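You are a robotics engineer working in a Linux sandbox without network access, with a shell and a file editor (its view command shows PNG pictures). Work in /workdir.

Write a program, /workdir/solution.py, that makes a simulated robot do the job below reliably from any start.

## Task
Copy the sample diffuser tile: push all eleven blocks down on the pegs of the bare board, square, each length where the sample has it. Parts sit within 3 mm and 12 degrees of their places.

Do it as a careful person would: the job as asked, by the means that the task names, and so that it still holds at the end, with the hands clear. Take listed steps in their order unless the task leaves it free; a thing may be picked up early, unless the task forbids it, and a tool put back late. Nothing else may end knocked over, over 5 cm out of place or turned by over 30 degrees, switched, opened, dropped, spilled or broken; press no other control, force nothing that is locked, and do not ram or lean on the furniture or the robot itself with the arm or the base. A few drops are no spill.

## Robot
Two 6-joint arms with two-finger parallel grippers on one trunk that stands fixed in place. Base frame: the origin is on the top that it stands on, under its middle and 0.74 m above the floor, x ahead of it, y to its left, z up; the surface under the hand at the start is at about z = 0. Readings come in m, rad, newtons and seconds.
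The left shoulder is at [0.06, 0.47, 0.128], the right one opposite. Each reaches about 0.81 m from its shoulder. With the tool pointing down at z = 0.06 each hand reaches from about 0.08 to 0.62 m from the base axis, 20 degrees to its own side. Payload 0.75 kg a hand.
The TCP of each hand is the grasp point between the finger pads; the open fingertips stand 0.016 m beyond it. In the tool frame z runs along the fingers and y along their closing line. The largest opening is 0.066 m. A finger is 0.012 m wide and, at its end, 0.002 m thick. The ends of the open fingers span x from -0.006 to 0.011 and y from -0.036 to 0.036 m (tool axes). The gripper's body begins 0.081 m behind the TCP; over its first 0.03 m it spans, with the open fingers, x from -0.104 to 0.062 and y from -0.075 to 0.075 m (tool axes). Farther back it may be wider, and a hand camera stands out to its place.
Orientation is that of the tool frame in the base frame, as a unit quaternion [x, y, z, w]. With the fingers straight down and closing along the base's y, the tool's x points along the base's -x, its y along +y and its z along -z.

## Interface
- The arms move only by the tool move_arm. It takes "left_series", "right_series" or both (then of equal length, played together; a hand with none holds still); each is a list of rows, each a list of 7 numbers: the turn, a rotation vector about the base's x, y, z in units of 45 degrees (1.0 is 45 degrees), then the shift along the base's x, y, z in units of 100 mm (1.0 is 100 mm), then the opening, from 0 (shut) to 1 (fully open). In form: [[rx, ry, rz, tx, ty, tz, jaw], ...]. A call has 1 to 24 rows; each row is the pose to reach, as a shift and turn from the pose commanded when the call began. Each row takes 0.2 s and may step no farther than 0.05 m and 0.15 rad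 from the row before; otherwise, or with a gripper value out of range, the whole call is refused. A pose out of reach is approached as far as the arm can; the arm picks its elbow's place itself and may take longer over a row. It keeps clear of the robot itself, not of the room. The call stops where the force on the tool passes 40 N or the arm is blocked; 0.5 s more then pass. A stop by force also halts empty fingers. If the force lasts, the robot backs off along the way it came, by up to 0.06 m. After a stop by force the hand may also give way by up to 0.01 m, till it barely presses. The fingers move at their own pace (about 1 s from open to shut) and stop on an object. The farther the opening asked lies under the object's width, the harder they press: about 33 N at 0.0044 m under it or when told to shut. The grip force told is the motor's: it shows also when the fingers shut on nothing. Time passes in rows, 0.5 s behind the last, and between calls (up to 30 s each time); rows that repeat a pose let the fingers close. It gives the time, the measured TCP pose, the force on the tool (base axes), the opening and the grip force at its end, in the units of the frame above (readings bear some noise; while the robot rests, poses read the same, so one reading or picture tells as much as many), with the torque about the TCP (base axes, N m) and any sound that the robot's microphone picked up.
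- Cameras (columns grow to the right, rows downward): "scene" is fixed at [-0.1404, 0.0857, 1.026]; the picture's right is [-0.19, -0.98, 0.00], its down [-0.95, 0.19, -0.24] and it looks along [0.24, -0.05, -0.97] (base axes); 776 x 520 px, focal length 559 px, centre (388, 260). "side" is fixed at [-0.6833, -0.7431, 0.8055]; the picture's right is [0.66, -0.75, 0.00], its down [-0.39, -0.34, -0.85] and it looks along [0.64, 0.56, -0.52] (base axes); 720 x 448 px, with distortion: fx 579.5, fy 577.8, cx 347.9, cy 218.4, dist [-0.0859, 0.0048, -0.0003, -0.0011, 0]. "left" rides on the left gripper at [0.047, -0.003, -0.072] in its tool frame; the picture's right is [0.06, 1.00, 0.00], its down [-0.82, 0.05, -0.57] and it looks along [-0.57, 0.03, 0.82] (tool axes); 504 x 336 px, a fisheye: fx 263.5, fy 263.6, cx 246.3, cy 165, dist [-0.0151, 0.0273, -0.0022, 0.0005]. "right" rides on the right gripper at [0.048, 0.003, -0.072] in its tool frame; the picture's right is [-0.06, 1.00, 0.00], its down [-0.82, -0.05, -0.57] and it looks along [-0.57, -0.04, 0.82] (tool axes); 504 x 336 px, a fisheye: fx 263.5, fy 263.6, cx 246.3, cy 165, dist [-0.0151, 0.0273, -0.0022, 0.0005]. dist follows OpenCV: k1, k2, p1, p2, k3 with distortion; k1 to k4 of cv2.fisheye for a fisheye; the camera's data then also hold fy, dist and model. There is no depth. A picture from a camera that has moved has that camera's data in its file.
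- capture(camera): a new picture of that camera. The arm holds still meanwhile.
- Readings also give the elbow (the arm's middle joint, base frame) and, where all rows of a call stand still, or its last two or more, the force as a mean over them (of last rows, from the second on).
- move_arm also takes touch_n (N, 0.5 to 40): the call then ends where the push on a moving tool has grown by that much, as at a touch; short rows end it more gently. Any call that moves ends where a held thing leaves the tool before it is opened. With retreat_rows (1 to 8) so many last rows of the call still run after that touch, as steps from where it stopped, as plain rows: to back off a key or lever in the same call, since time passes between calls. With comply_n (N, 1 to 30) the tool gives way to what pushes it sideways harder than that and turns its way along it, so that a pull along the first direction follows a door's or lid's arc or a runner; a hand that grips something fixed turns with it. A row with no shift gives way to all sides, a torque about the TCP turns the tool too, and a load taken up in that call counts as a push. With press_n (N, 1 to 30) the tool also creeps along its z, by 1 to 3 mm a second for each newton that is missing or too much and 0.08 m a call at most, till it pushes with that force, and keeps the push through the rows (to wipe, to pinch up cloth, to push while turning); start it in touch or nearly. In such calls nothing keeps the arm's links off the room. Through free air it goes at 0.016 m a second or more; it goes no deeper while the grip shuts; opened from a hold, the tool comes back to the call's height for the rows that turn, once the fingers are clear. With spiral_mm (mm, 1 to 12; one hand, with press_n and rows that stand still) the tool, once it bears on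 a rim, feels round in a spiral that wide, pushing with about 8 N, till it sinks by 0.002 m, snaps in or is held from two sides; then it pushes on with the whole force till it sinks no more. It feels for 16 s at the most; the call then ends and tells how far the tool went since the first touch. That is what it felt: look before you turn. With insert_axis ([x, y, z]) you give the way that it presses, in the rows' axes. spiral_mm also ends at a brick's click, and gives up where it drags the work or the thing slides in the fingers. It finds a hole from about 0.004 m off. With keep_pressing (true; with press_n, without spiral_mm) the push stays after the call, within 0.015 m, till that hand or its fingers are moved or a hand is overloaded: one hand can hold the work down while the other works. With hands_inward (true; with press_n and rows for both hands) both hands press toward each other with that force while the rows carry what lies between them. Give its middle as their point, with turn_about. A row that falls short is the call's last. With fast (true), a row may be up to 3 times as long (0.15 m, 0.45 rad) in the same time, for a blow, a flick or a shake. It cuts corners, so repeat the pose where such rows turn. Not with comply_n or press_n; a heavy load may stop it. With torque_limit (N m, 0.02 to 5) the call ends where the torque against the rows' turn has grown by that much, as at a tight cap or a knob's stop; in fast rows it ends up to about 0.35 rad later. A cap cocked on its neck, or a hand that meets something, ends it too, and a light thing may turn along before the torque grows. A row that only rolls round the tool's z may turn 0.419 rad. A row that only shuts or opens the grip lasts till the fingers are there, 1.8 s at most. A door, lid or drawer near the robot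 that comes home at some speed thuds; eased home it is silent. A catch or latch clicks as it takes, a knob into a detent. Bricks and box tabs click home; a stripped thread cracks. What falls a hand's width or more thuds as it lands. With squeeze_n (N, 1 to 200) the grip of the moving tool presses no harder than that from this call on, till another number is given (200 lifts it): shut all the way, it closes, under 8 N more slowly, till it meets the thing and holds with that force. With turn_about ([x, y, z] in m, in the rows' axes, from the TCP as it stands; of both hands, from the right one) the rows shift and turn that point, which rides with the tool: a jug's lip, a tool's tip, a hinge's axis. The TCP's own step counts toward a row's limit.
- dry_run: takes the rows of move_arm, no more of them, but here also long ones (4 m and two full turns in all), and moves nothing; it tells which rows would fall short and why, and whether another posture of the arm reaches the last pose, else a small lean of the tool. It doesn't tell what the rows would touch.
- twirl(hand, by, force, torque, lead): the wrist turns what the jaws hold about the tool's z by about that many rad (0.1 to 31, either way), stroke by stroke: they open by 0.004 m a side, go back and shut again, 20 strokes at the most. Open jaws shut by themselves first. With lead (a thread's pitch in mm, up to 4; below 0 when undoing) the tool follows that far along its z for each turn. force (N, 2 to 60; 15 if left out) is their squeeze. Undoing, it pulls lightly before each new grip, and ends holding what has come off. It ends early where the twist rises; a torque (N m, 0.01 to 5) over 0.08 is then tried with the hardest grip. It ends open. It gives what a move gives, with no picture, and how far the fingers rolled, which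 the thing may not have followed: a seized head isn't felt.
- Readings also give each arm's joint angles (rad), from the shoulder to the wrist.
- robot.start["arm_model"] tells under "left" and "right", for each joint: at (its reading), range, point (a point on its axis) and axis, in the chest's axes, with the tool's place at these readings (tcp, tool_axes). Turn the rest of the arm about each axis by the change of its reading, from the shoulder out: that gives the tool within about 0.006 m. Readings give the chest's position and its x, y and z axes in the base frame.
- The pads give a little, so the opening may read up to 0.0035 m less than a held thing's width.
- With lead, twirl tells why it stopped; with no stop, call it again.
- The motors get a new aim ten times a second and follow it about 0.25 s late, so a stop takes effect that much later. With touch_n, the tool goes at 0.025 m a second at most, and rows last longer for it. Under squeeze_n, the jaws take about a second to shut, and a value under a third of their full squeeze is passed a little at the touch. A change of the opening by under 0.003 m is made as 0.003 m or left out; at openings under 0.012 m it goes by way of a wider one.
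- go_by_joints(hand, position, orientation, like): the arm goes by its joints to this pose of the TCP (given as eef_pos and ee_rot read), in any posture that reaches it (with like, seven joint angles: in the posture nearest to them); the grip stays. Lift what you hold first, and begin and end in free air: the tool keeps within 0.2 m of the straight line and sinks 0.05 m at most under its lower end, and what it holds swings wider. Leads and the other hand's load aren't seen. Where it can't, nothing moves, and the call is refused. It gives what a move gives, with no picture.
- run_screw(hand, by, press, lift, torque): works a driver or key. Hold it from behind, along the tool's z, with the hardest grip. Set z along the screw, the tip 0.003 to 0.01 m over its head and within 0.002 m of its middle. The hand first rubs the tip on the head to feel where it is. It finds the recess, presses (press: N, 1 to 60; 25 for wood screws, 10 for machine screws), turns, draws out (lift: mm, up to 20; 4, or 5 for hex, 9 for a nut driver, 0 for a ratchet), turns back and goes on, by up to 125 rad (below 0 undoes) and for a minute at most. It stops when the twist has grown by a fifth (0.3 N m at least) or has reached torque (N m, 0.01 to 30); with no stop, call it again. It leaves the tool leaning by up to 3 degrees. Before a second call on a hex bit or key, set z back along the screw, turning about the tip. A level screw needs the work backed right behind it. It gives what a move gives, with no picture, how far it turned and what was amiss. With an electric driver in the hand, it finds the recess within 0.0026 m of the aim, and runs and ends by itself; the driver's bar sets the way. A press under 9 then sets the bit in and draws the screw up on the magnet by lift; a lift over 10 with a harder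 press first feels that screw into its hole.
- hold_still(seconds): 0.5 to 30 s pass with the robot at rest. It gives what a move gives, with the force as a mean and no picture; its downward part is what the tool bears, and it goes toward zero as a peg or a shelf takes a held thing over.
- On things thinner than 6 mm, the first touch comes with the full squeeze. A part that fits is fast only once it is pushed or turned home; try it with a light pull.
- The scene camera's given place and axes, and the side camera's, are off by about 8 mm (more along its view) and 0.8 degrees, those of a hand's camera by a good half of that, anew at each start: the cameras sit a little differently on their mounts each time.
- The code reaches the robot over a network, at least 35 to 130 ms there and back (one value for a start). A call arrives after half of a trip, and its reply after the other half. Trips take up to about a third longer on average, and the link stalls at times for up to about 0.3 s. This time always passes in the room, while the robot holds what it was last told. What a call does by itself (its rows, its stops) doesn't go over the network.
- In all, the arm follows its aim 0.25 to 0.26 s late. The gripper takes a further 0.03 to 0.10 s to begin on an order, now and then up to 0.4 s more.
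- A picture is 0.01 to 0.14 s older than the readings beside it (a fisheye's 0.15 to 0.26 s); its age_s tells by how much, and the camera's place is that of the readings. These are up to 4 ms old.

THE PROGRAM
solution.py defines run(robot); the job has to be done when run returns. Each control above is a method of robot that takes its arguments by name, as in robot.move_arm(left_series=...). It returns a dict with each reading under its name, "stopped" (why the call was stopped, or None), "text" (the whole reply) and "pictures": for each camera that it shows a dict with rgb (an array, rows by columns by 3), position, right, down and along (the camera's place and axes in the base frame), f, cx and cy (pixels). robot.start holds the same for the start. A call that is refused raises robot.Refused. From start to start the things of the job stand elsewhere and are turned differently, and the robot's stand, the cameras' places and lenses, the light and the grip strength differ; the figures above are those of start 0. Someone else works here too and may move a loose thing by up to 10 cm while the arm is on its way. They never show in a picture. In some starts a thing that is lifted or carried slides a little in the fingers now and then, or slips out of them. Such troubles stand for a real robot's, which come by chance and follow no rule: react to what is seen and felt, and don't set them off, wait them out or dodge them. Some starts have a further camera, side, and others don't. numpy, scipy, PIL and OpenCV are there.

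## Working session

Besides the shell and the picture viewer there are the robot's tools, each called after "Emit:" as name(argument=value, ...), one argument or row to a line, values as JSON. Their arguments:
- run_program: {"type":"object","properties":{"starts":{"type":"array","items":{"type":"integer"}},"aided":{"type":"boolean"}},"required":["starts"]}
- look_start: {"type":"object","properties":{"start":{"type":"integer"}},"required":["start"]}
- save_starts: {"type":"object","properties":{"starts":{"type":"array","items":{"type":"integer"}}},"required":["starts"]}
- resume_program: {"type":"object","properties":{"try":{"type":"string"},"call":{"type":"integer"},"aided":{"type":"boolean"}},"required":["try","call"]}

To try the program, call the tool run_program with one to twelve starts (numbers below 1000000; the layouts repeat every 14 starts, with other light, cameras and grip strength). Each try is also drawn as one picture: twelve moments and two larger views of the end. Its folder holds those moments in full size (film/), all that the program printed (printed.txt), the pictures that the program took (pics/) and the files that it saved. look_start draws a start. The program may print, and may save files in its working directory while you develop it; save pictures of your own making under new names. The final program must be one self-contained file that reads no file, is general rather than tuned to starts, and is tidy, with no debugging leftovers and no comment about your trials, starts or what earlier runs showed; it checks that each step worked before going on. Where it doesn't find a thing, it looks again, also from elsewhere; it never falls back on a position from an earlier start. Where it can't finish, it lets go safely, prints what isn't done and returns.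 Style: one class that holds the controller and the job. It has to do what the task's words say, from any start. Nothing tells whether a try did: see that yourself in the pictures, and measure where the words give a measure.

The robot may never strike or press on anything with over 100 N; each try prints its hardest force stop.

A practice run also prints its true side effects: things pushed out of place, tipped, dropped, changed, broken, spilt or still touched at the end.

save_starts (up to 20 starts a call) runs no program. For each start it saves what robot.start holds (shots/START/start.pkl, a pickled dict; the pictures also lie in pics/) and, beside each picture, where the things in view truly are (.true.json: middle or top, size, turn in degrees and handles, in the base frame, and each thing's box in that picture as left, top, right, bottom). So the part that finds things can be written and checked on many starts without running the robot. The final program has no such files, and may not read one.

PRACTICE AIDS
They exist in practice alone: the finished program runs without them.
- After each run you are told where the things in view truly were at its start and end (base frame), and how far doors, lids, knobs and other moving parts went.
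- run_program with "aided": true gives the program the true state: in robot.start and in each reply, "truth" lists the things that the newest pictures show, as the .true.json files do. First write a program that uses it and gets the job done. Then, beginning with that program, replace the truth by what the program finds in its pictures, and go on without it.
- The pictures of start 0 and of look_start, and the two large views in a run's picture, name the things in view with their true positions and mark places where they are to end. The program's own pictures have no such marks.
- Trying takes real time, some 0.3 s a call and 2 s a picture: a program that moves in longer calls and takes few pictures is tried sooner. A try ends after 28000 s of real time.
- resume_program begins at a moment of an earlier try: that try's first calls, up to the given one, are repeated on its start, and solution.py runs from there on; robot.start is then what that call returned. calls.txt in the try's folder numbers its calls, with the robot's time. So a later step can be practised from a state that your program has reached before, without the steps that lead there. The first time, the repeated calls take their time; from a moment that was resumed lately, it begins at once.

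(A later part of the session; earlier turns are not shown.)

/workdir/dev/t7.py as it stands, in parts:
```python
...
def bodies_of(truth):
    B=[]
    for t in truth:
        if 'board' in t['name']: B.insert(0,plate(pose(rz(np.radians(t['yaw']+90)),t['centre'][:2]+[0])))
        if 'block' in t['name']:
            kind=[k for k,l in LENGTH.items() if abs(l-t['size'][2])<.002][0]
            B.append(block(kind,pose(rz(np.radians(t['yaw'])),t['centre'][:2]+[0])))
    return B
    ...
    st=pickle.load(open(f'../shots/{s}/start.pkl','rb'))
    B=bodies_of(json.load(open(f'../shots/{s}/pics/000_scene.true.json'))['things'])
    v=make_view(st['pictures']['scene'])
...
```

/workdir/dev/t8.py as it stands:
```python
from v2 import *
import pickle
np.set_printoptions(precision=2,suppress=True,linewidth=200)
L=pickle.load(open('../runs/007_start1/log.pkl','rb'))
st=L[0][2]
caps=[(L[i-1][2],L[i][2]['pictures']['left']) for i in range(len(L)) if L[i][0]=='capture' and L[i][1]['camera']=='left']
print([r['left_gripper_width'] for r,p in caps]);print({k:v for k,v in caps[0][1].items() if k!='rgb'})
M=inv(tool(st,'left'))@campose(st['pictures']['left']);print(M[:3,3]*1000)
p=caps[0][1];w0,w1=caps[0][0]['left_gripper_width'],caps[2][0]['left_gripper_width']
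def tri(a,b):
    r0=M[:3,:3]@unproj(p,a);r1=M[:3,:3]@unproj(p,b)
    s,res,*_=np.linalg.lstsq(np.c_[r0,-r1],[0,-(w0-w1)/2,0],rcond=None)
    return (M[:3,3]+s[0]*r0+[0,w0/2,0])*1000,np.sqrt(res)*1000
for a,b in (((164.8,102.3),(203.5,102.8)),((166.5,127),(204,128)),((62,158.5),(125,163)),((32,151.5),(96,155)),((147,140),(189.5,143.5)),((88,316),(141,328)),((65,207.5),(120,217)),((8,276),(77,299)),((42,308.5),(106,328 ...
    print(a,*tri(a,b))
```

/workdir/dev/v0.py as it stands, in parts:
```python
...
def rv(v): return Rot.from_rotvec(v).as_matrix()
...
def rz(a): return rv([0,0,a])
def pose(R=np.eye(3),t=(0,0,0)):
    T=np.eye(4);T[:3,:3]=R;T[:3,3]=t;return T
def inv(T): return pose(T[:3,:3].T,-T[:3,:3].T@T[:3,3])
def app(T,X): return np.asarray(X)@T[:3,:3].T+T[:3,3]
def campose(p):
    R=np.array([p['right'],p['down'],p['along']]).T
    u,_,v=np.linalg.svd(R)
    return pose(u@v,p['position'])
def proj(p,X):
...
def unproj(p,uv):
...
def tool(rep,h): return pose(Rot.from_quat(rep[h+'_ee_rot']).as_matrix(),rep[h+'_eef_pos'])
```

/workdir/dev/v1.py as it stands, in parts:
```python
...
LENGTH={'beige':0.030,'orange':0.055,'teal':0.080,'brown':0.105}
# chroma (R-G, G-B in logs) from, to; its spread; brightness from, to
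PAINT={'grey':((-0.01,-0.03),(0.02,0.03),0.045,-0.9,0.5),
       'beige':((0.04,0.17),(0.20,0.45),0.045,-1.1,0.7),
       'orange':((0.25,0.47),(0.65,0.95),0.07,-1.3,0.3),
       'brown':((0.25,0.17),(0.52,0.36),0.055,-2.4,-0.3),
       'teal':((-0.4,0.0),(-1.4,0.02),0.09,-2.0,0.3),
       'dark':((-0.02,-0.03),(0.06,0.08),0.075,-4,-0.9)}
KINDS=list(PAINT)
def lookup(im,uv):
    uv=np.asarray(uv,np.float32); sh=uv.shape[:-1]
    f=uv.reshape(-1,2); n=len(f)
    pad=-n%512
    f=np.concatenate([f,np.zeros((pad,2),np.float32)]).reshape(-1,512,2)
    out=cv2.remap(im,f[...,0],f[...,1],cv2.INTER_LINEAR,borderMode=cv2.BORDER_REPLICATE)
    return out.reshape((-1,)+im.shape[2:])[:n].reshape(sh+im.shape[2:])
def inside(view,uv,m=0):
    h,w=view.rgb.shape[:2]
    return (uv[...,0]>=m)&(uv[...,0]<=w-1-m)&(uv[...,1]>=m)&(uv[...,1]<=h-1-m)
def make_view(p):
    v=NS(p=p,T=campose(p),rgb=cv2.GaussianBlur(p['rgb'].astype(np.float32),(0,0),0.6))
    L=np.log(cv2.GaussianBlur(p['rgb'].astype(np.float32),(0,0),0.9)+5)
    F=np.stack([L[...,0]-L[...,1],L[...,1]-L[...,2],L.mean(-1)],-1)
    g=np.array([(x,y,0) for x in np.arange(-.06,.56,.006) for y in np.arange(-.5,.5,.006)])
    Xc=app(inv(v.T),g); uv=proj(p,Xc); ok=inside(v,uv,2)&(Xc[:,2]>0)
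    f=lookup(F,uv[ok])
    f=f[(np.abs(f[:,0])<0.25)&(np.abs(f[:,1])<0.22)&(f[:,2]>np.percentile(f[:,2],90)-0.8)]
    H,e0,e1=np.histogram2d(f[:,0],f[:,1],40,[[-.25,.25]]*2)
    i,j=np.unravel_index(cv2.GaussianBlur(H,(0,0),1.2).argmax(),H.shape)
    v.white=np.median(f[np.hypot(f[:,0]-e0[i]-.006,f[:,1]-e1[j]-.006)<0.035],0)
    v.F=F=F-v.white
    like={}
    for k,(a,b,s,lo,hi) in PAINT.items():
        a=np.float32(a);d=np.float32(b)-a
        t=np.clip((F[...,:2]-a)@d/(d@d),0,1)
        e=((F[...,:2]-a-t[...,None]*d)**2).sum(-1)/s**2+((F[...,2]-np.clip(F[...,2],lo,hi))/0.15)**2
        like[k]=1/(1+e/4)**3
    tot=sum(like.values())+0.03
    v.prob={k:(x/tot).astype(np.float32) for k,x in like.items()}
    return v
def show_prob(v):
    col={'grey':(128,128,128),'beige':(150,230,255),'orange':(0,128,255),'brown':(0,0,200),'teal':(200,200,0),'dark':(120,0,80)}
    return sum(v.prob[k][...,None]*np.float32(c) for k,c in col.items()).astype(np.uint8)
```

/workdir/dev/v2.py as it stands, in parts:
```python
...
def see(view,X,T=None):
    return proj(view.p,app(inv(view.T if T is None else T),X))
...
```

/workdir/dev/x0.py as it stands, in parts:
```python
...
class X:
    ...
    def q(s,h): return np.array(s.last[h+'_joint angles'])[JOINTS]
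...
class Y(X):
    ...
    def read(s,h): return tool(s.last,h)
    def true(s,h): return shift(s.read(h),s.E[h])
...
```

View /workdir/tmp/a.png

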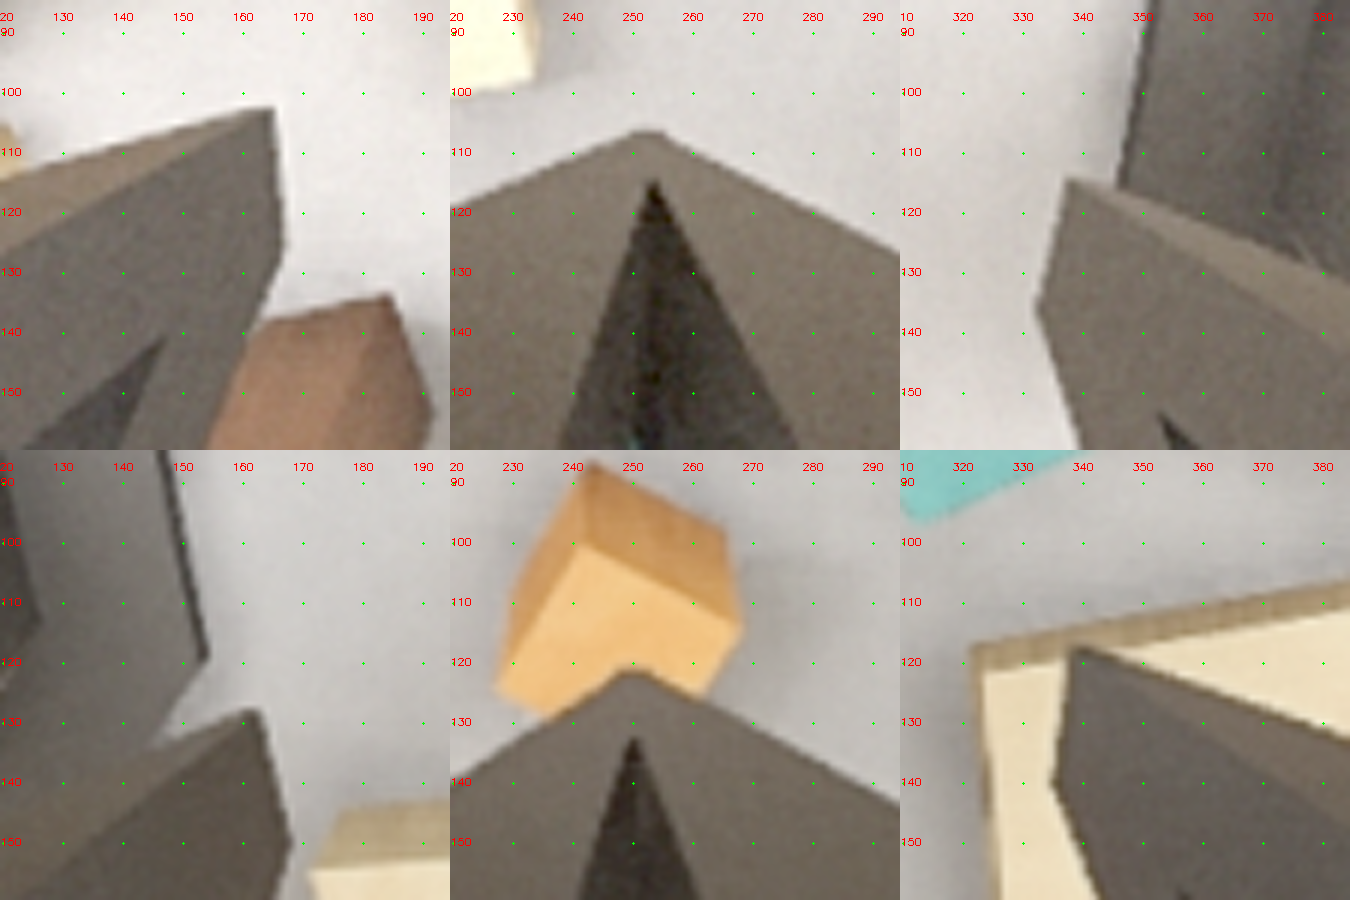

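```bash
cd /workdir/dev; cat >> t8.py <<'EOF'
print('--')
def bound(p,phi,sg):
    t=np.arange(0,1.6,.002)*sg
    d=np.stack([np.full_like(t,np.sin(phi)),t,np.full_like(t,np.cos(phi))],1)
    uv=proj(p,d@M[:3,:3]);v=NS(rgb=p['rgb']);ok=inside(v,uv)
    c=lookup(p['rgb'].astype(np.float32),uv);dark=(c.max(1)<105)&(c.max(1)-c.min(1)<32)&ok
    k=np.flatnonzero(np.convolve(dark,np.ones(8),'valid')==8)
    return t[k[0]] if len(k) else np.nan
for phi in np.radians(np.r_[-20:-32:-1,-32:-76:-4]):
    t=np.array([[bound(caps[i][1],phi,sg) for sg in(-1,1)] for i in range(4)]);w=np.array([caps[i][0]['left_gripper_width'] for i in range(4)])
    o=[]
    for j,sg in enumerate((-1,1)):
        ok=np.isfinite(t[:,j])
        if ok.sum()<2: continue
        a,b=np.polyfit(sg*w[ok]/2,t[ok,j],1);rho=1/a
        o.append((M[:3,3]+rho*np.array([np.sin(phi),b,np.cos(phi)]))*1000)
    print(round(np.degrees(phi)),*o)
for a in ((120,116),(80,129),(40,143),(20,149.5)):
    r0=M[:3,:3]@unproj(p,a);phi=np.arctan2(r0[0],r0[2])
    s=np.linspace(-.5,1,2000)[:,None];r1=unproj(p,np.array([200,103.5]))*s+(1-s)*unproj(p,np.array([68,151.]));r1=r1@M[:3,:3].T
    k=np.abs(np.arctan2(r1[:,0],r1[:,2])-phi).argmin()
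    print(a,*tri(a,proj(p,r1[k]@M[:3,:3])))
EOF
python3 t8.py | sed -n '/--/,$p'
```

```text
--
-20 [ -505.88 -1196.66  1446.15] [  4228.46  -5179.16 -11561.36]
-21 [ 120556.36 -141596.76 -314010.38]
-22 [ 3645.34 -4069.89 -8978.88]
-23 [ 7.75  1.21 19.9 ] [ 8.03  1.28 19.24]
-24 [ 5.77  1.13 20.14] [ 6.16  1.34 19.26]
-25 [ 4.08  1.24 19.65] [ 4.39  1.17 18.99]
-26 [ 2.17  1.25 19.61] [ 1.82  1.63 20.33]
-27 [ 0.12  1.17 19.77] [ 0.24  1.23 19.54]
-28 [-1.33  0.86 18.72] [-1.33  1.63 18.72]
-29 [-3.64  0.68 19.24] [-1.99  1.8  16.27]
-30 [-6.31  0.34 20.29] [-2.99  2.01 14.54]
-31 [-7.65  6.64 18.96] [-3.37  2.05 11.83]
-32 [-9.97  0.23 19.23] [-15.47  -6.14  28.03]
-36 [-6.67 -0.65  2.12] [-6.82  2.92  2.31]
-40 [-8.95 -1.43 -4.93] [-9.92  3.86 -3.77]
-44 [-12.    -2.34 -10.38] [-12.24   4.37 -10.14]
-48 [-14.6   -3.11 -15.9 ] [-14.08   4.74 -16.36]
-52 [-16.44  -4.   -21.7 ] [-16.57   5.52 -21.6 ]
-56 [-19.45  -4.78 -26.36] [-18.12   6.   -27.26]
-60 [-4960.52  -631.62  2819.99] [-19.57   6.22 -32.67]
-64 [-30.6   -5.92 -33.18] [-21.88   7.01 -37.43]
-68 [-23.91  -6.02 -42.31] [-23.77   7.57 -42.36]
-72 [-25.44  -6.46 -47.36] [-26.     7.96 -47.17]
(120, 116) [ 10.31 -11.38   6.16] [0.]
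(80, 129) [ 13.86 -17.31 -10.18] [0.]
(40, 143) [ 17.39 -21.09 -24.26] [0.]
(20, 149.5) [ 20.35 -20.3  -32.02] [0.]
```

```bash
cd /workdir/dev; python3 - <<'EOF'
s=open('v1.py').read()
a=s.index("# chroma");b=s.index("def lookup")
s=s[:a]+'''# chroma (R-G, G-B in logs) from, to; its spread; brightness from, to
PAINT=[('grey',(-0.01,-0.03),(0.02,0.03),0.045,-0.9,0.5),
       ('beige',(0.06,0.15),(0.13,0.28),0.045,-1.0,0.7),
       ('beige',(0.13,0.28),(0.22,0.44),0.045,-1.6,-0.1),
       ('orange',(0.21,0.40),(0.35,0.60),0.055,-0.2,0.4),
       ('orange',(0.35,0.58),(0.65,0.95),0.08,-1.8,0.2),
       ('brown',(0.24,0.17),(0.46,0.36),0.05,-2.4,-0.3),
       ('teal',(-0.35,0.01),(-1.2,0.08),0.09,-2.2,0.3),
       ('dark',(-0.02,-0.03),(0.07,0.09),0.07,-4,-0.9)]
KINDS=['grey','beige','orange','brown','teal','dark']
FINGER=np.array([(-34,-9,-60),(-5,0,15.5),(5,0,16),(5,-2,16),(14,-21,-30),(21,-21,-42),(21,-90,-42),(-34,-90,-60)])*1e-3
'''+s[b:]
a=s.index("    v.F=F=F-v.white");b=s.index("def show_prob")
s=s[:a]+'''    v.F=F=F-v.white
    burnt=np.clip((np.exp(L)-5-232)/12,0,1)
    warm=np.clip((F[...,1]-0.04)/0.04,0,1)
    F[...,1]+=burnt[...,1]*warm*np.clip(0.2-F[...,1],0,None)
    F[...,0]+=burnt[...,0]*warm*np.clip(0.5*F[...,1]-F[...,0],0,None)
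    like={k:0 for k in KINDS}
    for k,a,b,s,lo,hi in PAINT:
        a=np.float32(a);d=np.float32(b)-a
        t=np.clip((F[...,:2]-a)@d/(d@d),0,1)
        e=((F[...,:2]-a-t[...,None]*d)**2).sum(-1)/s**2+((F[...,2]-np.clip(F[...,2],lo,hi))/0.15)**2
        like[k]=np.maximum(like[k],1/(1+e/4)**3)
    tot=sum(like.values())+0.03
    v.prob={k:(x/tot).astype(np.float32) for k,x in like.items()}
    v.mask=np.zeros(F.shape[:2],np.float32)
    return v
def finger_line(width,side,corners=FINGER,n=8):
    t=np.arange(0,len(corners)-1+1e-9,1/n)
    P=np.stack([np.interp(t,np.arange(len(corners)),c) for c in corners.T],1)
    return (P-[0,width/2,0])*[1,side,1]
def mask_fingers(v,mount,width):
    m=np.zeros(v.rgb.shape[:2],np.uint8)
    for side in(1,-1):
        cv2.fillPoly(m,[proj(v.p,app(inv(mount),finger_line(width,side))).round().astype(np.int32)],1)
    v.mask=cv2.dilate(m,np.ones((7,7))).astype(np.float32)
    for k in v.prob: v.prob[k]*=1-v.mask
def calibrate(pics,mount,width):
    p=pics[0]
    bright=np.log(cv2.GaussianBlur(np.max([q['rgb'].max(2) for q in pics],0).astype(np.float32),(0,0),.7)+10)
    lines=[finger_line(width,side,FINGER[:5])[np.r_[4:16,24:29]] for side in(1,-1)]
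    nxt=[finger_line(width,side,FINGER[:5])[np.r_[5:17,25:30]] for side in(1,-1)]
    P=app(inv(mount),np.concatenate([(a+b)/2 for a,b in zip(lines,nxt)]))
    tg=proj(p,app(inv(mount),np.concatenate(nxt)))-proj(p,P)
    nm=tg[:,::-1]*[1,-1]/np.linalg.norm(tg,axis=1,keepdims=True)*np.repeat([1,-1],len(P)//2)[:,None]
    best=np.zeros(3)
    for step,gap in((.0015,4),(.0004,1.5),(.0001,1)):
        D=best+step*np.array(list(itertools.product(range(-9,10),repeat=3)))
        uv=proj(p,P+D[:,None])
        inner,outer=lookup(bright,uv-gap*nm),lookup(bright,uv+gap*nm)
        score=np.clip(outer-inner,-.8,.8).mean(1)
        best=D[score.argmax()]
    return mount@pose(t=-best),score.max()
'''+s[b:]
open('v1.py','w').write(s)
EOF
cat > t9.py <<'EOF'
from v2 import *
import pickle
np.set_printoptions(precision=2,suppress=True,linewidth=200)
out=[];ims=[]
for s in range(54):
    st=pickle.load(open(f'../shots/{s}/start.pkl','rb'))
    for h in('left','right'):
        p=st['pictures'][h];M=inv(tool(st,h))@campose(p)
        M2,sc=calibrate([p],M,st[h+'_gripper_width'])
        out.append(np.r_[(M2[:3,3]-M[:3,3])*1000,sc,M[:3,3]*1000,M2[:3,3]*1000,p['f']])
        if s%7==3:
            v=make_view(p);mask_fingers(v,M2,st[h+'_gripper_width'])
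            im=p['rgb'][:,:,::-1].copy()
            for side in(1,-1): cv2.polylines(im,[(16*proj(p,app(inv(M2),finger_line(st[h+'_gripper_width'],side)))).round().astype(np.int32)],False,(0,255,0),1,cv2.LINE_AA,4)
            ims.append(np.vstack([im,show_prob(v)]))
out=np.array(out);print(out.mean(0),out.std(0),out.min(0),out.max(0),sep='\n');print(out[::2].mean(0),out[1::2].mean(0),sep='\n')
cv2.imwrite('../tmp/a.png',cv2.resize(np.vstack([np.hstack(ims[:4]),np.hstack(ims[4:8])]),None,fx=.8,fy=.8,interpolation=cv2.INTER_AREA))
EOF
time python3 t9.py
```

```text
[ -0.97   0.56  -1.12   0.09  47.45  -0.04 -71.17  46.48   0.51 -72.29 263.5 ]
[11.44 10.71  8.54  0.03  0.69  2.82  0.45 11.37  9.93  8.63  0.  ]
[-21.15 -16.48 -21.47   0.04  45.11  -4.05 -71.81  26.57 -18.65 -93.04 263.5 ]
[ 19.96  18.42  14.37   0.21  48.77   3.83 -68.81  68.46  17.82 -56.78 263.5 ]
[  0.86   4.89   0.67   0.09  47.31  -2.79 -70.87  48.17   2.1  -70.2  263.5 ]
[ -2.8   -3.78  -2.9    0.1   47.59   2.7  -71.47  44.79  -1.08 -74.38 263.5 ]
real	0m7.971s
user	0m7.713s
sys	0m0.739s
```

View /workdir/tmp/a.png

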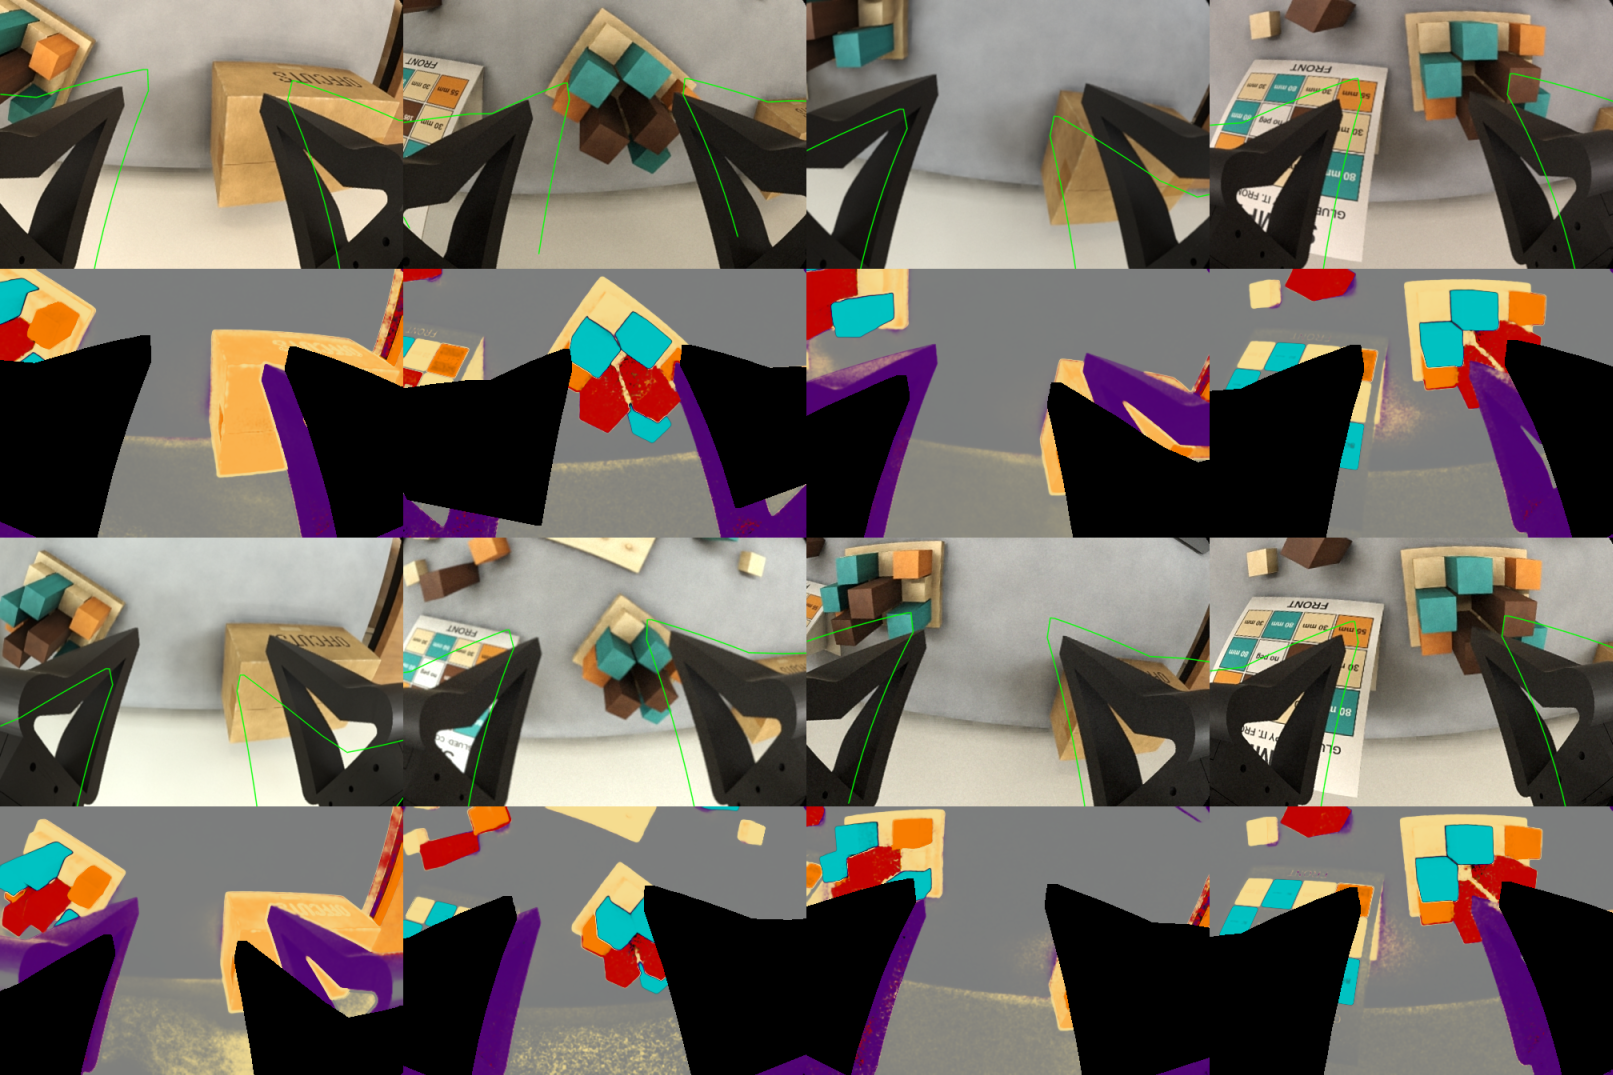

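```bash
cd /workdir/dev; sed -i 's/np.repeat(\[1,-1\],len(P)\/\/2)/np.repeat([-1,1],len(P)\/\/2)/' v1.py; python3 t9.py
```

```text
[ -2.81   0.09  -1.87   0.56  47.45  -0.04 -71.17  44.64   0.04 -73.04 263.5 ]
[3.91 3.16 5.29 0.09 0.69 2.82 0.45 3.83 4.2  5.23 0.  ]
[-12.17  -5.9  -17.07   0.37  45.11  -4.05 -71.81  35.17  -7.64 -88.37 263.5 ]
[  6.82  10.74   9.84   0.74  48.77   3.83 -68.81  53.7   12.73 -61.97 263.5 ]
[ -3.77  -0.07  -1.21   0.56  47.31  -2.79 -70.87  43.54  -2.86 -72.08 263.5 ]
[ -1.85   0.25  -2.52   0.57  47.59   2.7  -71.47  45.74   2.95 -73.99 263.5 ]
```

View /workdir/tmp/a.png

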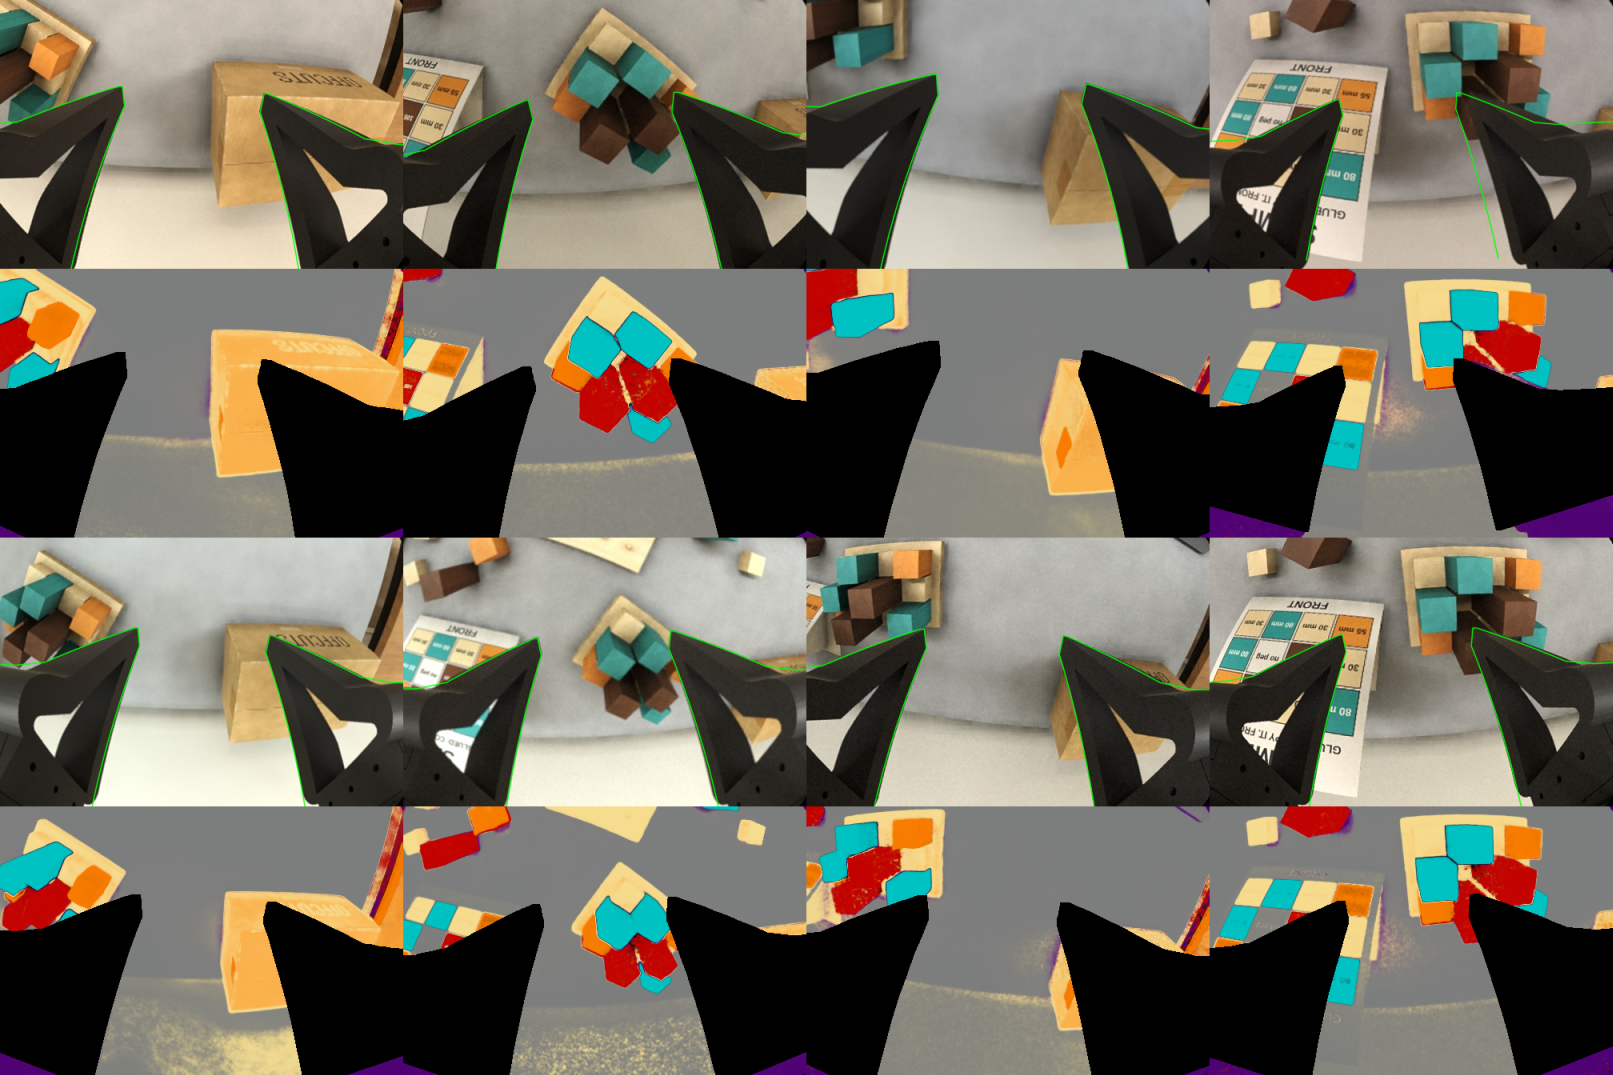

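```bash
cd /workdir/dev; cat > t10.py <<'EOF'
from v2 import *
import pickle
from scipy.optimize import least_squares
np.set_printoptions(precision=2,suppress=True,linewidth=200)
data=[]
for s in range(54):
    st=pickle.load(open(f'../shots/{s}/start.pkl','rb'))
    for h in('left','right'):
        p=st['pictures'][h];M=inv(tool(st,h))@campose(p);w=st[h+'_gripper_width']
        M2,sc=calibrate([p],M,w)
        if sc<.56: continue
        br=cv2.GaussianBlur(p['rgb'].max(2).astype(np.float32),(0,0),.6)
        obs=[]
        for side in(1,-1):
            for seg in(0,1,3):
                t=np.linspace(.15,.9,8) if seg else np.linspace(.3,.95,10)
                if seg==3: t=t*.85
                P=(FINGER[seg]+t[:,None]*(FINGER[seg+1]-FINGER[seg])-[0,w/2,0])*[1,side,1]
                uv=proj(p,app(inv(M2),P));tg=np.gradient(uv,axis=0);nm=-side*tg[:,::-1]*[1,-1]/np.linalg.norm(tg,axis=1,keepdims=True)
                ss=np.arange(-7,7.1,.25);pr=lookup(br,uv[:,None]+ss[:,None]*nm[:,None]);g=np.gradient(pr,axis=1)
                for i in range(len(t)):
                    k=g[i].argmax()
                    if g[i,k]>5 and pr[i,0]<90 and 2<k<len(ss)-3: obs.append((side,seg,*unproj(p,uv[i]+ss[k]*nm[i])))
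        data.append((M2,w,np.array(obs)))
print(len(data))
def model(x):
    F=FINGER.copy();F[0,:2]+=x[0:2];F[1,2]+=x[2];F[3,1]+=x[3];F[4,1]+=x[4];F[1,0]+=x[5];return F
def res(x):
    F=model(x[:6]*1e-3);out=[x[:6]*.3]
    for (M,w,o),d in zip(data,x[6:].reshape(-1,6)):
        T=M@pose(rv(d[3:]/57.3),d[:3]*1e-3);seg=o[:,1].astype(int);sg=np.c_[np.ones(len(o)),o[:,0],np.ones(len(o))]
        A=(F[seg]-[0,w/2,0])*sg-T[:3,3];B=(F[seg+1]-[0,w/2,0])*sg-T[:3,3]
        n=np.cross(A,B);n/=np.linalg.norm(n,axis=1,keepdims=True)
        out+=[263*(n*(o[:,2:]@T[:3,:3].T)).sum(1),d[3:]/.45*.5]
    return np.concatenate(out)
data=data[:36]
r=least_squares(res,np.zeros(6+6*len(data)),loss='soft_l1',f_scale=.5,max_nfev=12)
print(model(r.x[:6]*1e-3)*1000,np.median(np.abs(r.fun)));d=r.x[6:].reshape(-1,6);print(d.mean(0),d.std(0))
EOF
time python3 t10.py
```

```text
55
[[-31.58  -7.08 -60.  ]
 [ -5.08   0.    16.08]
 [  5.     0.    16.  ]
 [  5.    -1.29  16.  ]
 [ 14.   -21.81 -30.  ]
 [ 21.   -21.   -42.  ]
 [ 21.   -90.   -42.  ]
 [-34.   -90.   -60.  ]] 0.18983957618280803
[-0.2   0.25 -0.04  0.01  0.12  0.07] [0.62 0.43 0.15 0.29 0.34 0.29]
real	0m10.733s
user	0m11.688s
sys	0m0.835s
```

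```bash
cd /workdir/dev; python3 - <<'EOF'
s=open('v1.py').read()
s=s.replace("[(-34,-9,-60),(-5,0,15.5),(5,0,16),(5,-2,16),(14,-21,-30),(21,-21,-42),(21,-90,-42),(-34,-90,-60)]","[(-31.6,-7.1,-60),(-5,0,16),(5,0,16),(5,-1.3,16),(14,-21.8,-30),(21,-22,-42),(21,-90,-42),(-10,-90,-90),(-40,-9.3,-84)]")
s=s.replace("np.r_[4:16,24:29]","np.r_[2:16,24:30]").replace("np.r_[5:17,25:30]","np.r_[3:17,25:31]").replace("((.0015,4),(.0004,1.5),(.0001,1))","((.002,5),(.0005,2),(.0001,1))")
open('v1.py','w').write(s)
EOF
cat > v3.py <<'EOF'
from v2 import *
def footprints(view,kind,size,centre,span,yaws,step=0.002,floor=0.,most=8):
    """Places where a box of this colour and size could stand: (score, x, y, yaw, inner, ring), best first."""
    half=np.array(size[:2])/2;rim=0.008
    r=int((np.hypot(*half)+rim)/step)+1
    gx,gy=(centre[k]+step*np.arange(-int(span[k]/step)-r,int(span[k]/step)+r+1) for k in(0,1))
    XY=np.stack(np.meshgrid(gx,gy,indexing='ij'),-1)
    vote=view.prob[kind]-view.prob['grey']
    m=np.inf
    for z in floor+size[2]*np.linspace(.03,.97,2+int(size[2]/.03)):
        Xc=app(inv(view.T),np.dstack([XY,np.full(XY.shape[:2],z)]));uv=proj(view.p,Xc)
        m=np.minimum(m,lookup(vote,uv)*(inside(view,uv)&(Xc[...,2]>0)))
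    m=m.astype(np.float32)
    K=np.stack(np.meshgrid(*[step*np.arange(-r,r+1)]*2,indexing='ij'),-1)
    maps=[]
    for yaw in yaws:
        out=(np.abs(K@rz(yaw)[:2,:2])-half).max(-1)
        core=np.clip(.5-out/step,0,1)*(out>-0.016);ring=np.clip(.5+out/step,0,1)*(out<rim)
        maps.append([cv2.filter2D(m,-1,(k/k.sum()).astype(np.float32))[r:-r,r:-r] for k in(core,-ring)])
    maps=np.array(maps);total=maps.sum(1)-.5*np.abs(maps[:,0]-maps[:,1])
    best=total.max(0);found=[]
    for _ in range(most):
        i,j=np.unravel_index(best.argmax(),best.shape);k=total[:,i,j].argmax()
        if best[i,j]<.3: break
        found.append((float(best[i,j]),gx[i+r],gy[j+r],yaws[k],*maps[k,:,i,j]))
        cv2.circle(best,(int(j),int(i)),int(1.6*half.min()/step),0,-1)
    return found
EOF
cat > t11.py <<'EOF'
from v3 import *
from t7 import bodies_of
import pickle,json,time
np.set_printoptions(precision=2,suppress=True,linewidth=200)
tp=[];fp=[];miss=0
for s in range(54):
    st=pickle.load(open(f'../shots/{s}/start.pkl','rb'))
    B=bodies_of(json.load(open(f'../shots/{s}/pics/000_scene.true.json'))['things'])
    v=make_view(st['pictures']['scene']);t=time.time()
    f=footprints(v,'beige',(.138,.176,.018),(.2,0),(.25,.3),np.radians(np.arange(-90,90,5)),.003,most=2)
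    e=np.array(f[0][1:3])-B[0].T[:2,3]
    line=f'{s} board {f[0][0]:.2f} {f[1][0] if len(f)>1 else 0:.2f} {e*1000} {np.degrees(f[0][3]-np.arctan2(B[0].T[1,0],B[0].T[0,0])):.0f}'
    seen=set()
    for k,L in LENGTH.items():
        for c in footprints(v,k,(SIDE,SIDE,L),(.2,0),(.3,.5),np.radians(np.arange(0,90,11.25))):
            d=[np.hypot(*(np.array(c[1:3])-e-b.T[:2,3])) if b.kind==k else 9 for b in B[1:]]
            if min(d)<.012: tp.append(c);seen.add(np.argmin(d))
            else: fp.append((s,KINDS.index(k))+c)
    miss+=11-len(seen)
    if s%6==0 or f[0][0]<1.3: print(line,len(seen),len(B)-1,round(time.time()-t,2))
tp=np.array(tp);fp=np.array(fp)
print(miss,np.percentile(tp[:,0],[0,1,5,10,25,50,100]));print(fp[np.argsort(-fp[:,2])][:15])
EOF
time python3 t11.py; python3 t9.py
```

```text
0 board 0.50 0.38 [-28. -12.] -90 0 11 0.8
1 board 0.58 0.47 [-31. -12.] -91 0 11 0.81
2 board 0.50 0.41 [-36.   3.] -91 0 11 0.77
3 board 0.55 0.00 [32. -8.] 89 0 11 0.74
4 board 0.46 0.00 [32.  0.] 86 0 11 0.75
5 board 0.56 0.36 [-46.  18.] 92 0 11 0.76
6 board 0.55 0.52 [-40.   1.] -90 0 11 0.75
7 board 0.49 0.33 [25. -5.] 92 0 11 0.75
8 board 0.80 0.51 [-83.   3.] 76 0 11 0.75
9 board 0.73 0.49 [65. -5.] -88 0 11 0.75
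10 board 1.25 0.59 [ 21. -11.] -82 0 11 0.7
11 board 0.54 0.41 [-35. -16.] -92 0 11 0.72
12 board 0.61 0.00 [-21.  28.] 88 0 11 0.75
13 board 0.88 0.32 [31. -5.] 92 0 11 0.73
14 board 0.67 0.47 [-16.   6.] -90 0 11 0.75
15 board 0.56 0.00 [-61.  12.] -91 0 11 0.81
16 board 0.63 0.48 [-36.  -3.] -91 0 11 0.78
17 board 0.61 0.00 [20.  7.] 89 0 11 0.76
18 board 0.50 0.00 [29.  9.] 91 0 11 0.75
19 board 0.54 0.49 [-61.  12.] -78 0 11 0.74
20 board 0.53 0.33 [-31.   4.] -90 0 11 0.76
21 board 0.49 0.41 [22. 10.] 92 0 11 0.66
22 board 0.68 0.00 [-26.   6.] -89 0 11 0.68
23 board 0.47 0.38 [104. -11.] -88 0 11 0.74
24 board 1.26 0.56 [27.  7.] -87 0 11 0.73
25 board 0.58 0.00 [19.  2.] -92 0 11 0.74
26 board 0.66 0.34 [-33.   4.] 88 0 11 0.75
27 board 0.87 0.40 [ 22. -14.] 92 0 11 0.76
28 board 0.60 0.45 [-31. -18.] -90 0 11 0.74
29 board 0.60 0.00 [-25.  -3.] -86 0 11 0.75
30 board 0.62 0.45 [-24. -18.] -91 0 11 0.71
31 board 0.58 0.57 [272.  51.] -11 0 11 0.69
32 board 0.47 0.00 [-19.  15.] 91 0 11 0.72
33 board 0.54 0.38 [-52.   6.] -83 0 11 0.76
34 board 0.53 0.31 [-34.   7.] -90 0 11 0.76
35 board 0.50 0.41 [16.  1.] 92 0 11 0.75
36 board 0.69 0.33 [-35.   9.] -94 0 11 0.76
37 board 0.75 0.46 [74.  4.] -88 0 11 0.78
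38 board 1.22 0.58 [42.  7.] -87 0 11 0.78
39 board 0.52 0.37 [-20.  11.] -92 0 11 0.77
40 board 0.66 0.51 [-45.  19.] 88 0 11 0.74
41 board 0.85 0.34 [25. 10.] 92 0 11 0.75
42 board 0.67 0.43 [-28.   6.] -90 0 11 0.75
43 board 0.62 0.50 [-22.  18.] -91 0 11 0.77
44 board 0.58 0.48 [-24.   9.] -91 0 11 0.78
45 board 0.56 0.00 [23.  4.] 89 0 11 0.79
46 board 0.51 0.00 [17.  0.] 86 0 11 0.78
47 board 0.57 0.48 [-28.   0.] 92 0 11 0.77
48 board 0.54 0.45 [-40.  -5.] -90 0 11 0.77
49 board 0.55 0.41 [40. -2.] 92 0 11 0.74
50 board 0.71 0.61 [-26. -24.] -89 0 11 0.72
51 board 0.66 0.48 [89. -2.] -88 0 11 0.75
52 board 1.27 0.60 [30. -2.] -87 0 11 0.79
53 board 0.51 0.00 [-47. -13.] -92 0 11 0.78
[ -3.1    0.05  -1.4    0.57  47.45  -0.04 -71.17  44.35   0.   -72.57 263.5 ]
[3.83 3.2  5.25 0.09 0.69 2.82 0.45 3.74 4.19 5.18 0.  ]
[-12.33  -5.89 -19.83   0.35  45.11  -4.05 -71.81  35.02  -7.63 -91.51 263.5 ]
[  4.97  10.72  10.23   0.74  48.77   3.83 -68.81  52.81  12.91 -61.58 263.5 ]
[ -4.03  -0.05  -0.82   0.57  47.31  -2.79 -70.87  43.28  -2.84 -71.69 263.5 ]
[ -2.18   0.15  -1.97   0.58  47.59   2.7  -71.47  45.41   2.85 -73.44 263.5 ]Traceback (most recent call last):
  File "/workdir/dev/t11.py", line 22, in <module>
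    print(miss,np.percentile(tp[:,0],[0,1,5,10,25,50,100]));print(fp[np.argsort(-fp[:,2])][:15])
                             ~~^^^^^
IndexError: too many indices for array: array is 1-dimensional, but 2 were indexed

real	0m50.023s
user	0m50.379s
sys	0m0.396s
```

```bash
cd /workdir/dev; sed -i 's/maps.append(\[cv2.filter2D(m,-1,(k\/k.sum()).astype(np.float32))\[r:-r,r:-r\] for k in(core,-ring)\])/maps.append([cv2.filter2D(m,-1,k.astype(np.float32))[r:-r,r:-r] for k in(core\/core.sum(),-ring\/ring.sum())])/' v3.py; time python3 t11.py
```

```text
0 board 1.33 0.84 [ 2. -9.] 0 9 11 0.84
3 board 1.24 0.79 [ 2. -5.] -1 11 11 0.8
5 board 1.25 0.82 [-19.   6.] 2 11 11 0.78
6 board 1.10 0.81 [-10.  -2.] -0 11 11 0.78
10 board 0.72 0.72 [-27.  13.] 88 0 11 0.77
11 board 1.05 0.73 [ -5. -13.] -2 11 11 0.78
12 board 1.40 0.39 [ 6. 25.] -2 11 11 0.78
14 board 1.13 0.77 [11.  6.] 0 11 11 0.73
16 board 1.28 0.89 [-6. -6.] -1 11 11 0.81
17 board 0.98 0.68 [-7. 10.] -1 11 11 0.78
18 board 1.45 0.86 [2. 9.] 1 11 11 0.79
21 board 1.20 0.79 [-5. 19.] 2 11 11 0.82
23 board 0.90 0.84 [ -4. -29.] -3 11 11 0.79
24 board 1.41 0.86 [-6.  4.] -2 11 11 0.81
25 board 0.75 0.57 [ -2. -13.] -2 11 11 0.83
26 board 1.25 0.51 [-6. -5.] -2 11 11 0.8
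27 board 1.22 0.81 [-17. -14.] -3 11 11 0.83
29 board 1.28 0.78 [5. 0.] -1 11 11 0.79
30 board 0.97 0.69 [  3. -21.] -1 11 11 0.81
31 board 0.81 0.71 [17. -6.] -1 11 11 0.75
33 board 1.00 0.75 [-19.   9.] 2 11 11 0.8
35 board 1.18 0.76 [-11.   7.] 2 11 11 0.82
36 board 1.46 0.71 [-5.  6.] 1 11 11 0.83
37 board 1.22 0.84 [ 2. -8.] 2 11 11 0.85
38 board 1.07 0.73 [6. 4.] -2 11 11 0.82
39 board 1.25 0.83 [ 7. 17.] -2 11 11 0.82
40 board 1.27 0.64 [-15.  10.] -2 10 11 0.82
42 board 1.24 0.62 [2. 9.] 0 9 11 0.79
43 board 1.17 0.70 [ 5. 15.] -1 11 11 0.82
45 board 1.29 0.81 [-4. 10.] -1 11 11 0.78
47 board 0.96 0.65 [ 2. -6.] 2 11 11 0.79
48 board 1.06 0.72 [-10.  -8.] -0 11 11 0.8
49 board 0.73 0.67 [ 25. -29.] 92 0 11 0.81
50 board 0.98 0.65 [-2. -9.] 1 11 11 0.76
51 board 0.80 0.72 [ 14. -14.] 2 11 11 0.81
52 board 1.12 0.77 [-3. -5.] -2 11 11 0.83
29 [0.44 0.78 1.04 1.12 1.22 1.34 1.63]
[[10.    3.    1.57  0.19  0.09  1.18  0.84  0.77]
 [49.    3.    1.51  0.26 -0.27  0.59  0.86  0.72]
 [49.    1.    1.46 -0.02 -0.34  0.79  0.9   0.67]
 [49.    3.    1.45  0.16  0.12  0.98  0.9   0.67]
 [10.    3.    1.45  0.25 -0.23  0.79  0.85  0.68]
 [49.    2.    1.39  0.13 -0.28  0.2   0.86  0.64]
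 [10.    1.    1.3   0.05 -0.32  0.98  0.88  0.57]
 [10.    2.    1.25  0.12 -0.33  1.37  0.82  0.56]
 [49.    4.    1.25  0.18 -0.22  0.2   0.92  0.52]
 [10.    4.    1.22  0.   -0.25  0.79  0.95  0.5 ]
 [49.    4.    1.22  0.04 -0.21  1.37  0.94  0.5 ]
 [10.    1.    1.2   0.02  0.23  0.79  0.93  0.49]
 [10.    1.    1.19  0.17  0.22  1.37  0.91  0.49]
 [10.    1.    1.17  0.24 -0.34  1.37  0.9   0.48]
 [10.    2.    1.16 -0.    0.13  0.98  0.9   0.47]]
real	0m53.132s
user	0m53.558s
sys	0m0.412s
```

```bash
cd /workdir/dev; cat > t12.py <<'EOF'
from v3 import *
import pickle,json,sys
ims=[]
for s in map(int,sys.argv[1:]):
    st=pickle.load(open(f'../shots/{s}/start.pkl','rb'))
    v=make_view(st['pictures']['scene']);c=see(v,np.array([.2,0,0])).astype(int)
    x0,y0=max(0,c[0]-190),max(0,c[1]-150)
    ims.append(np.vstack([v.p['rgb'][y0:y0+300,x0:x0+380,::-1],show_prob(v)[y0:y0+300,x0:x0+380]]));print(v.white)
cv2.imwrite('../tmp/a.png',np.hstack(ims))
EOF
python3 t12.py 10 49 25 31
```

```text
[ 0.0055379  -0.00739697  5.040882  ]
[0.04755211 0.04869553 5.0171137 ]
[0.07062252 0.08238751 5.0254736 ]
[5.0247610e-03 2.3345398e-02 5.0299835e+00]
```

View /workdir/tmp/a.png

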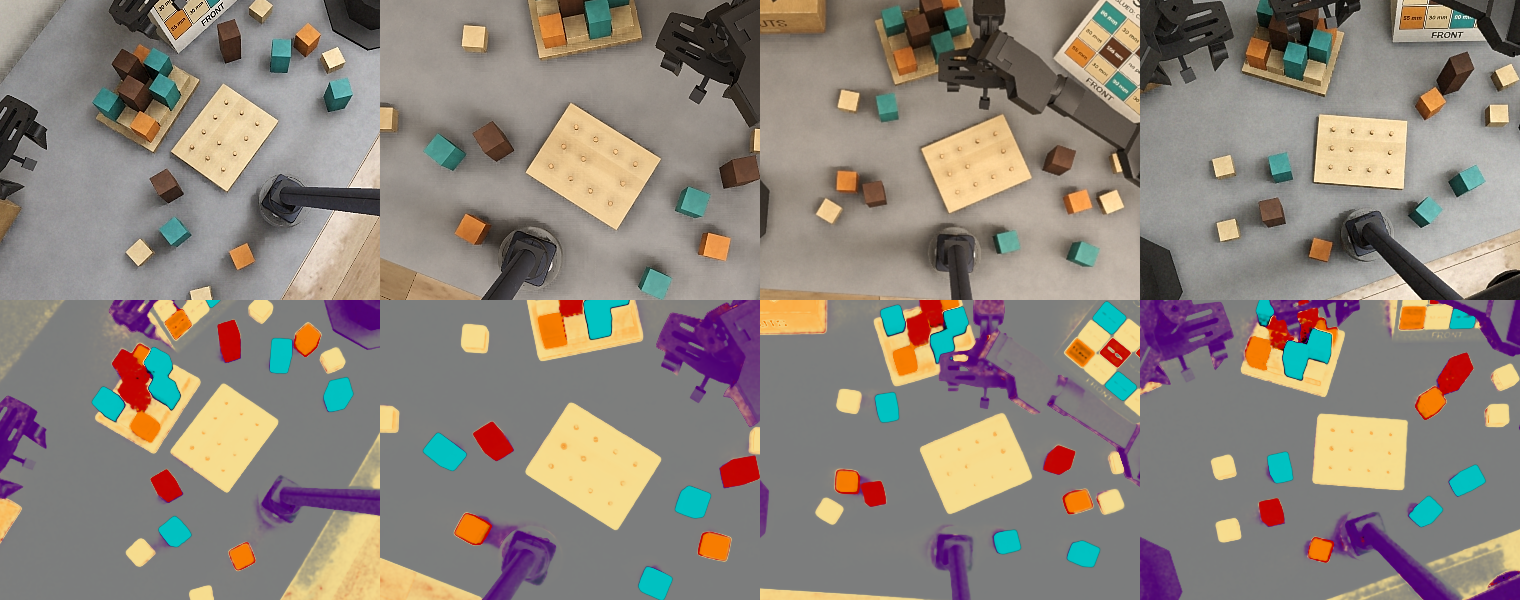

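```bash
cd /workdir/dev; python3 - <<'EOF'
s=open('v3.py').read()
s=s.replace("rim=0.008","soft=0.003+0.08*half.min();rim=2.6*soft")
s=s.replace("core=np.clip(.5-out/step,0,1)*(out>-0.016);ring=np.clip(.5+out/step,0,1)*(out<rim)","core=np.clip(-out/soft,0,1)*(out>-4*soft);ring=np.clip(out/soft,0,1)*(out<rim)")
open('v3.py','w').write(s)
EOF
time python3 t11.py
```

```text
0 board 1.71 0.87 [ 2. -9.] 0 9 11 0.85
6 board 1.81 0.84 [-10.  -2.] -0 11 11 0.86
12 board 1.84 0.46 [ 6. 25.] -2 11 11 0.77
18 board 1.85 0.84 [2. 9.] 1 11 11 0.76
23 board 1.04 0.83 [ -1. -32.] -3 11 11 0.75
24 board 1.84 0.85 [-6.  4.] -2 11 11 0.79
30 board 1.76 0.71 [  3. -21.] -1 11 11 0.77
36 board 1.84 0.69 [-5.  6.] 1 11 11 0.8
42 board 1.75 0.71 [2. 9.] 0 9 11 0.74
48 board 1.80 0.80 [-10.  -8.] -0 11 11 0.79
7 [0.54 1.1  1.43 1.51 1.65 1.72 1.85]
[[27.    1.    1.3   0.43 -0.33  0.39  0.83  0.59]
 [ 9.    4.    1.3   0.4   0.07  0.2   0.77  0.61]
 [18.    3.    1.27  0.42  0.05  0.    0.78  0.59]
 [36.    4.    1.26  0.45  0.08  0.    0.7   0.61]
 [51.    4.    1.25  0.43  0.07  0.    0.67  0.61]
 [46.    1.    1.25  0.48 -0.34  0.2   0.79  0.57]
 [27.    1.    1.25  0.39 -0.41  0.    0.67  0.61]
 [ 9.    3.    1.24  0.43 -0.    0.2   0.78  0.56]
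 [18.    4.    1.24  0.41  0.13  1.18  0.66  0.6 ]
 [33.    3.    1.23  0.46  0.12  0.39  0.76  0.57]
 [26.    2.    1.23  0.46 -0.42  1.18  0.61  0.63]
 [34.    2.    1.23  0.46 -0.43  1.37  0.61  0.62]
 [29.    1.    1.23  0.41 -0.41  0.2   0.62  0.61]
 [37.    4.    1.22  0.42  0.08  1.37  0.62  0.61]
 [40.    1.    1.22  0.05 -0.25  1.37  0.61  0.61]]
real	0m52.422s
user	0m52.879s
sys	0m0.352s
```

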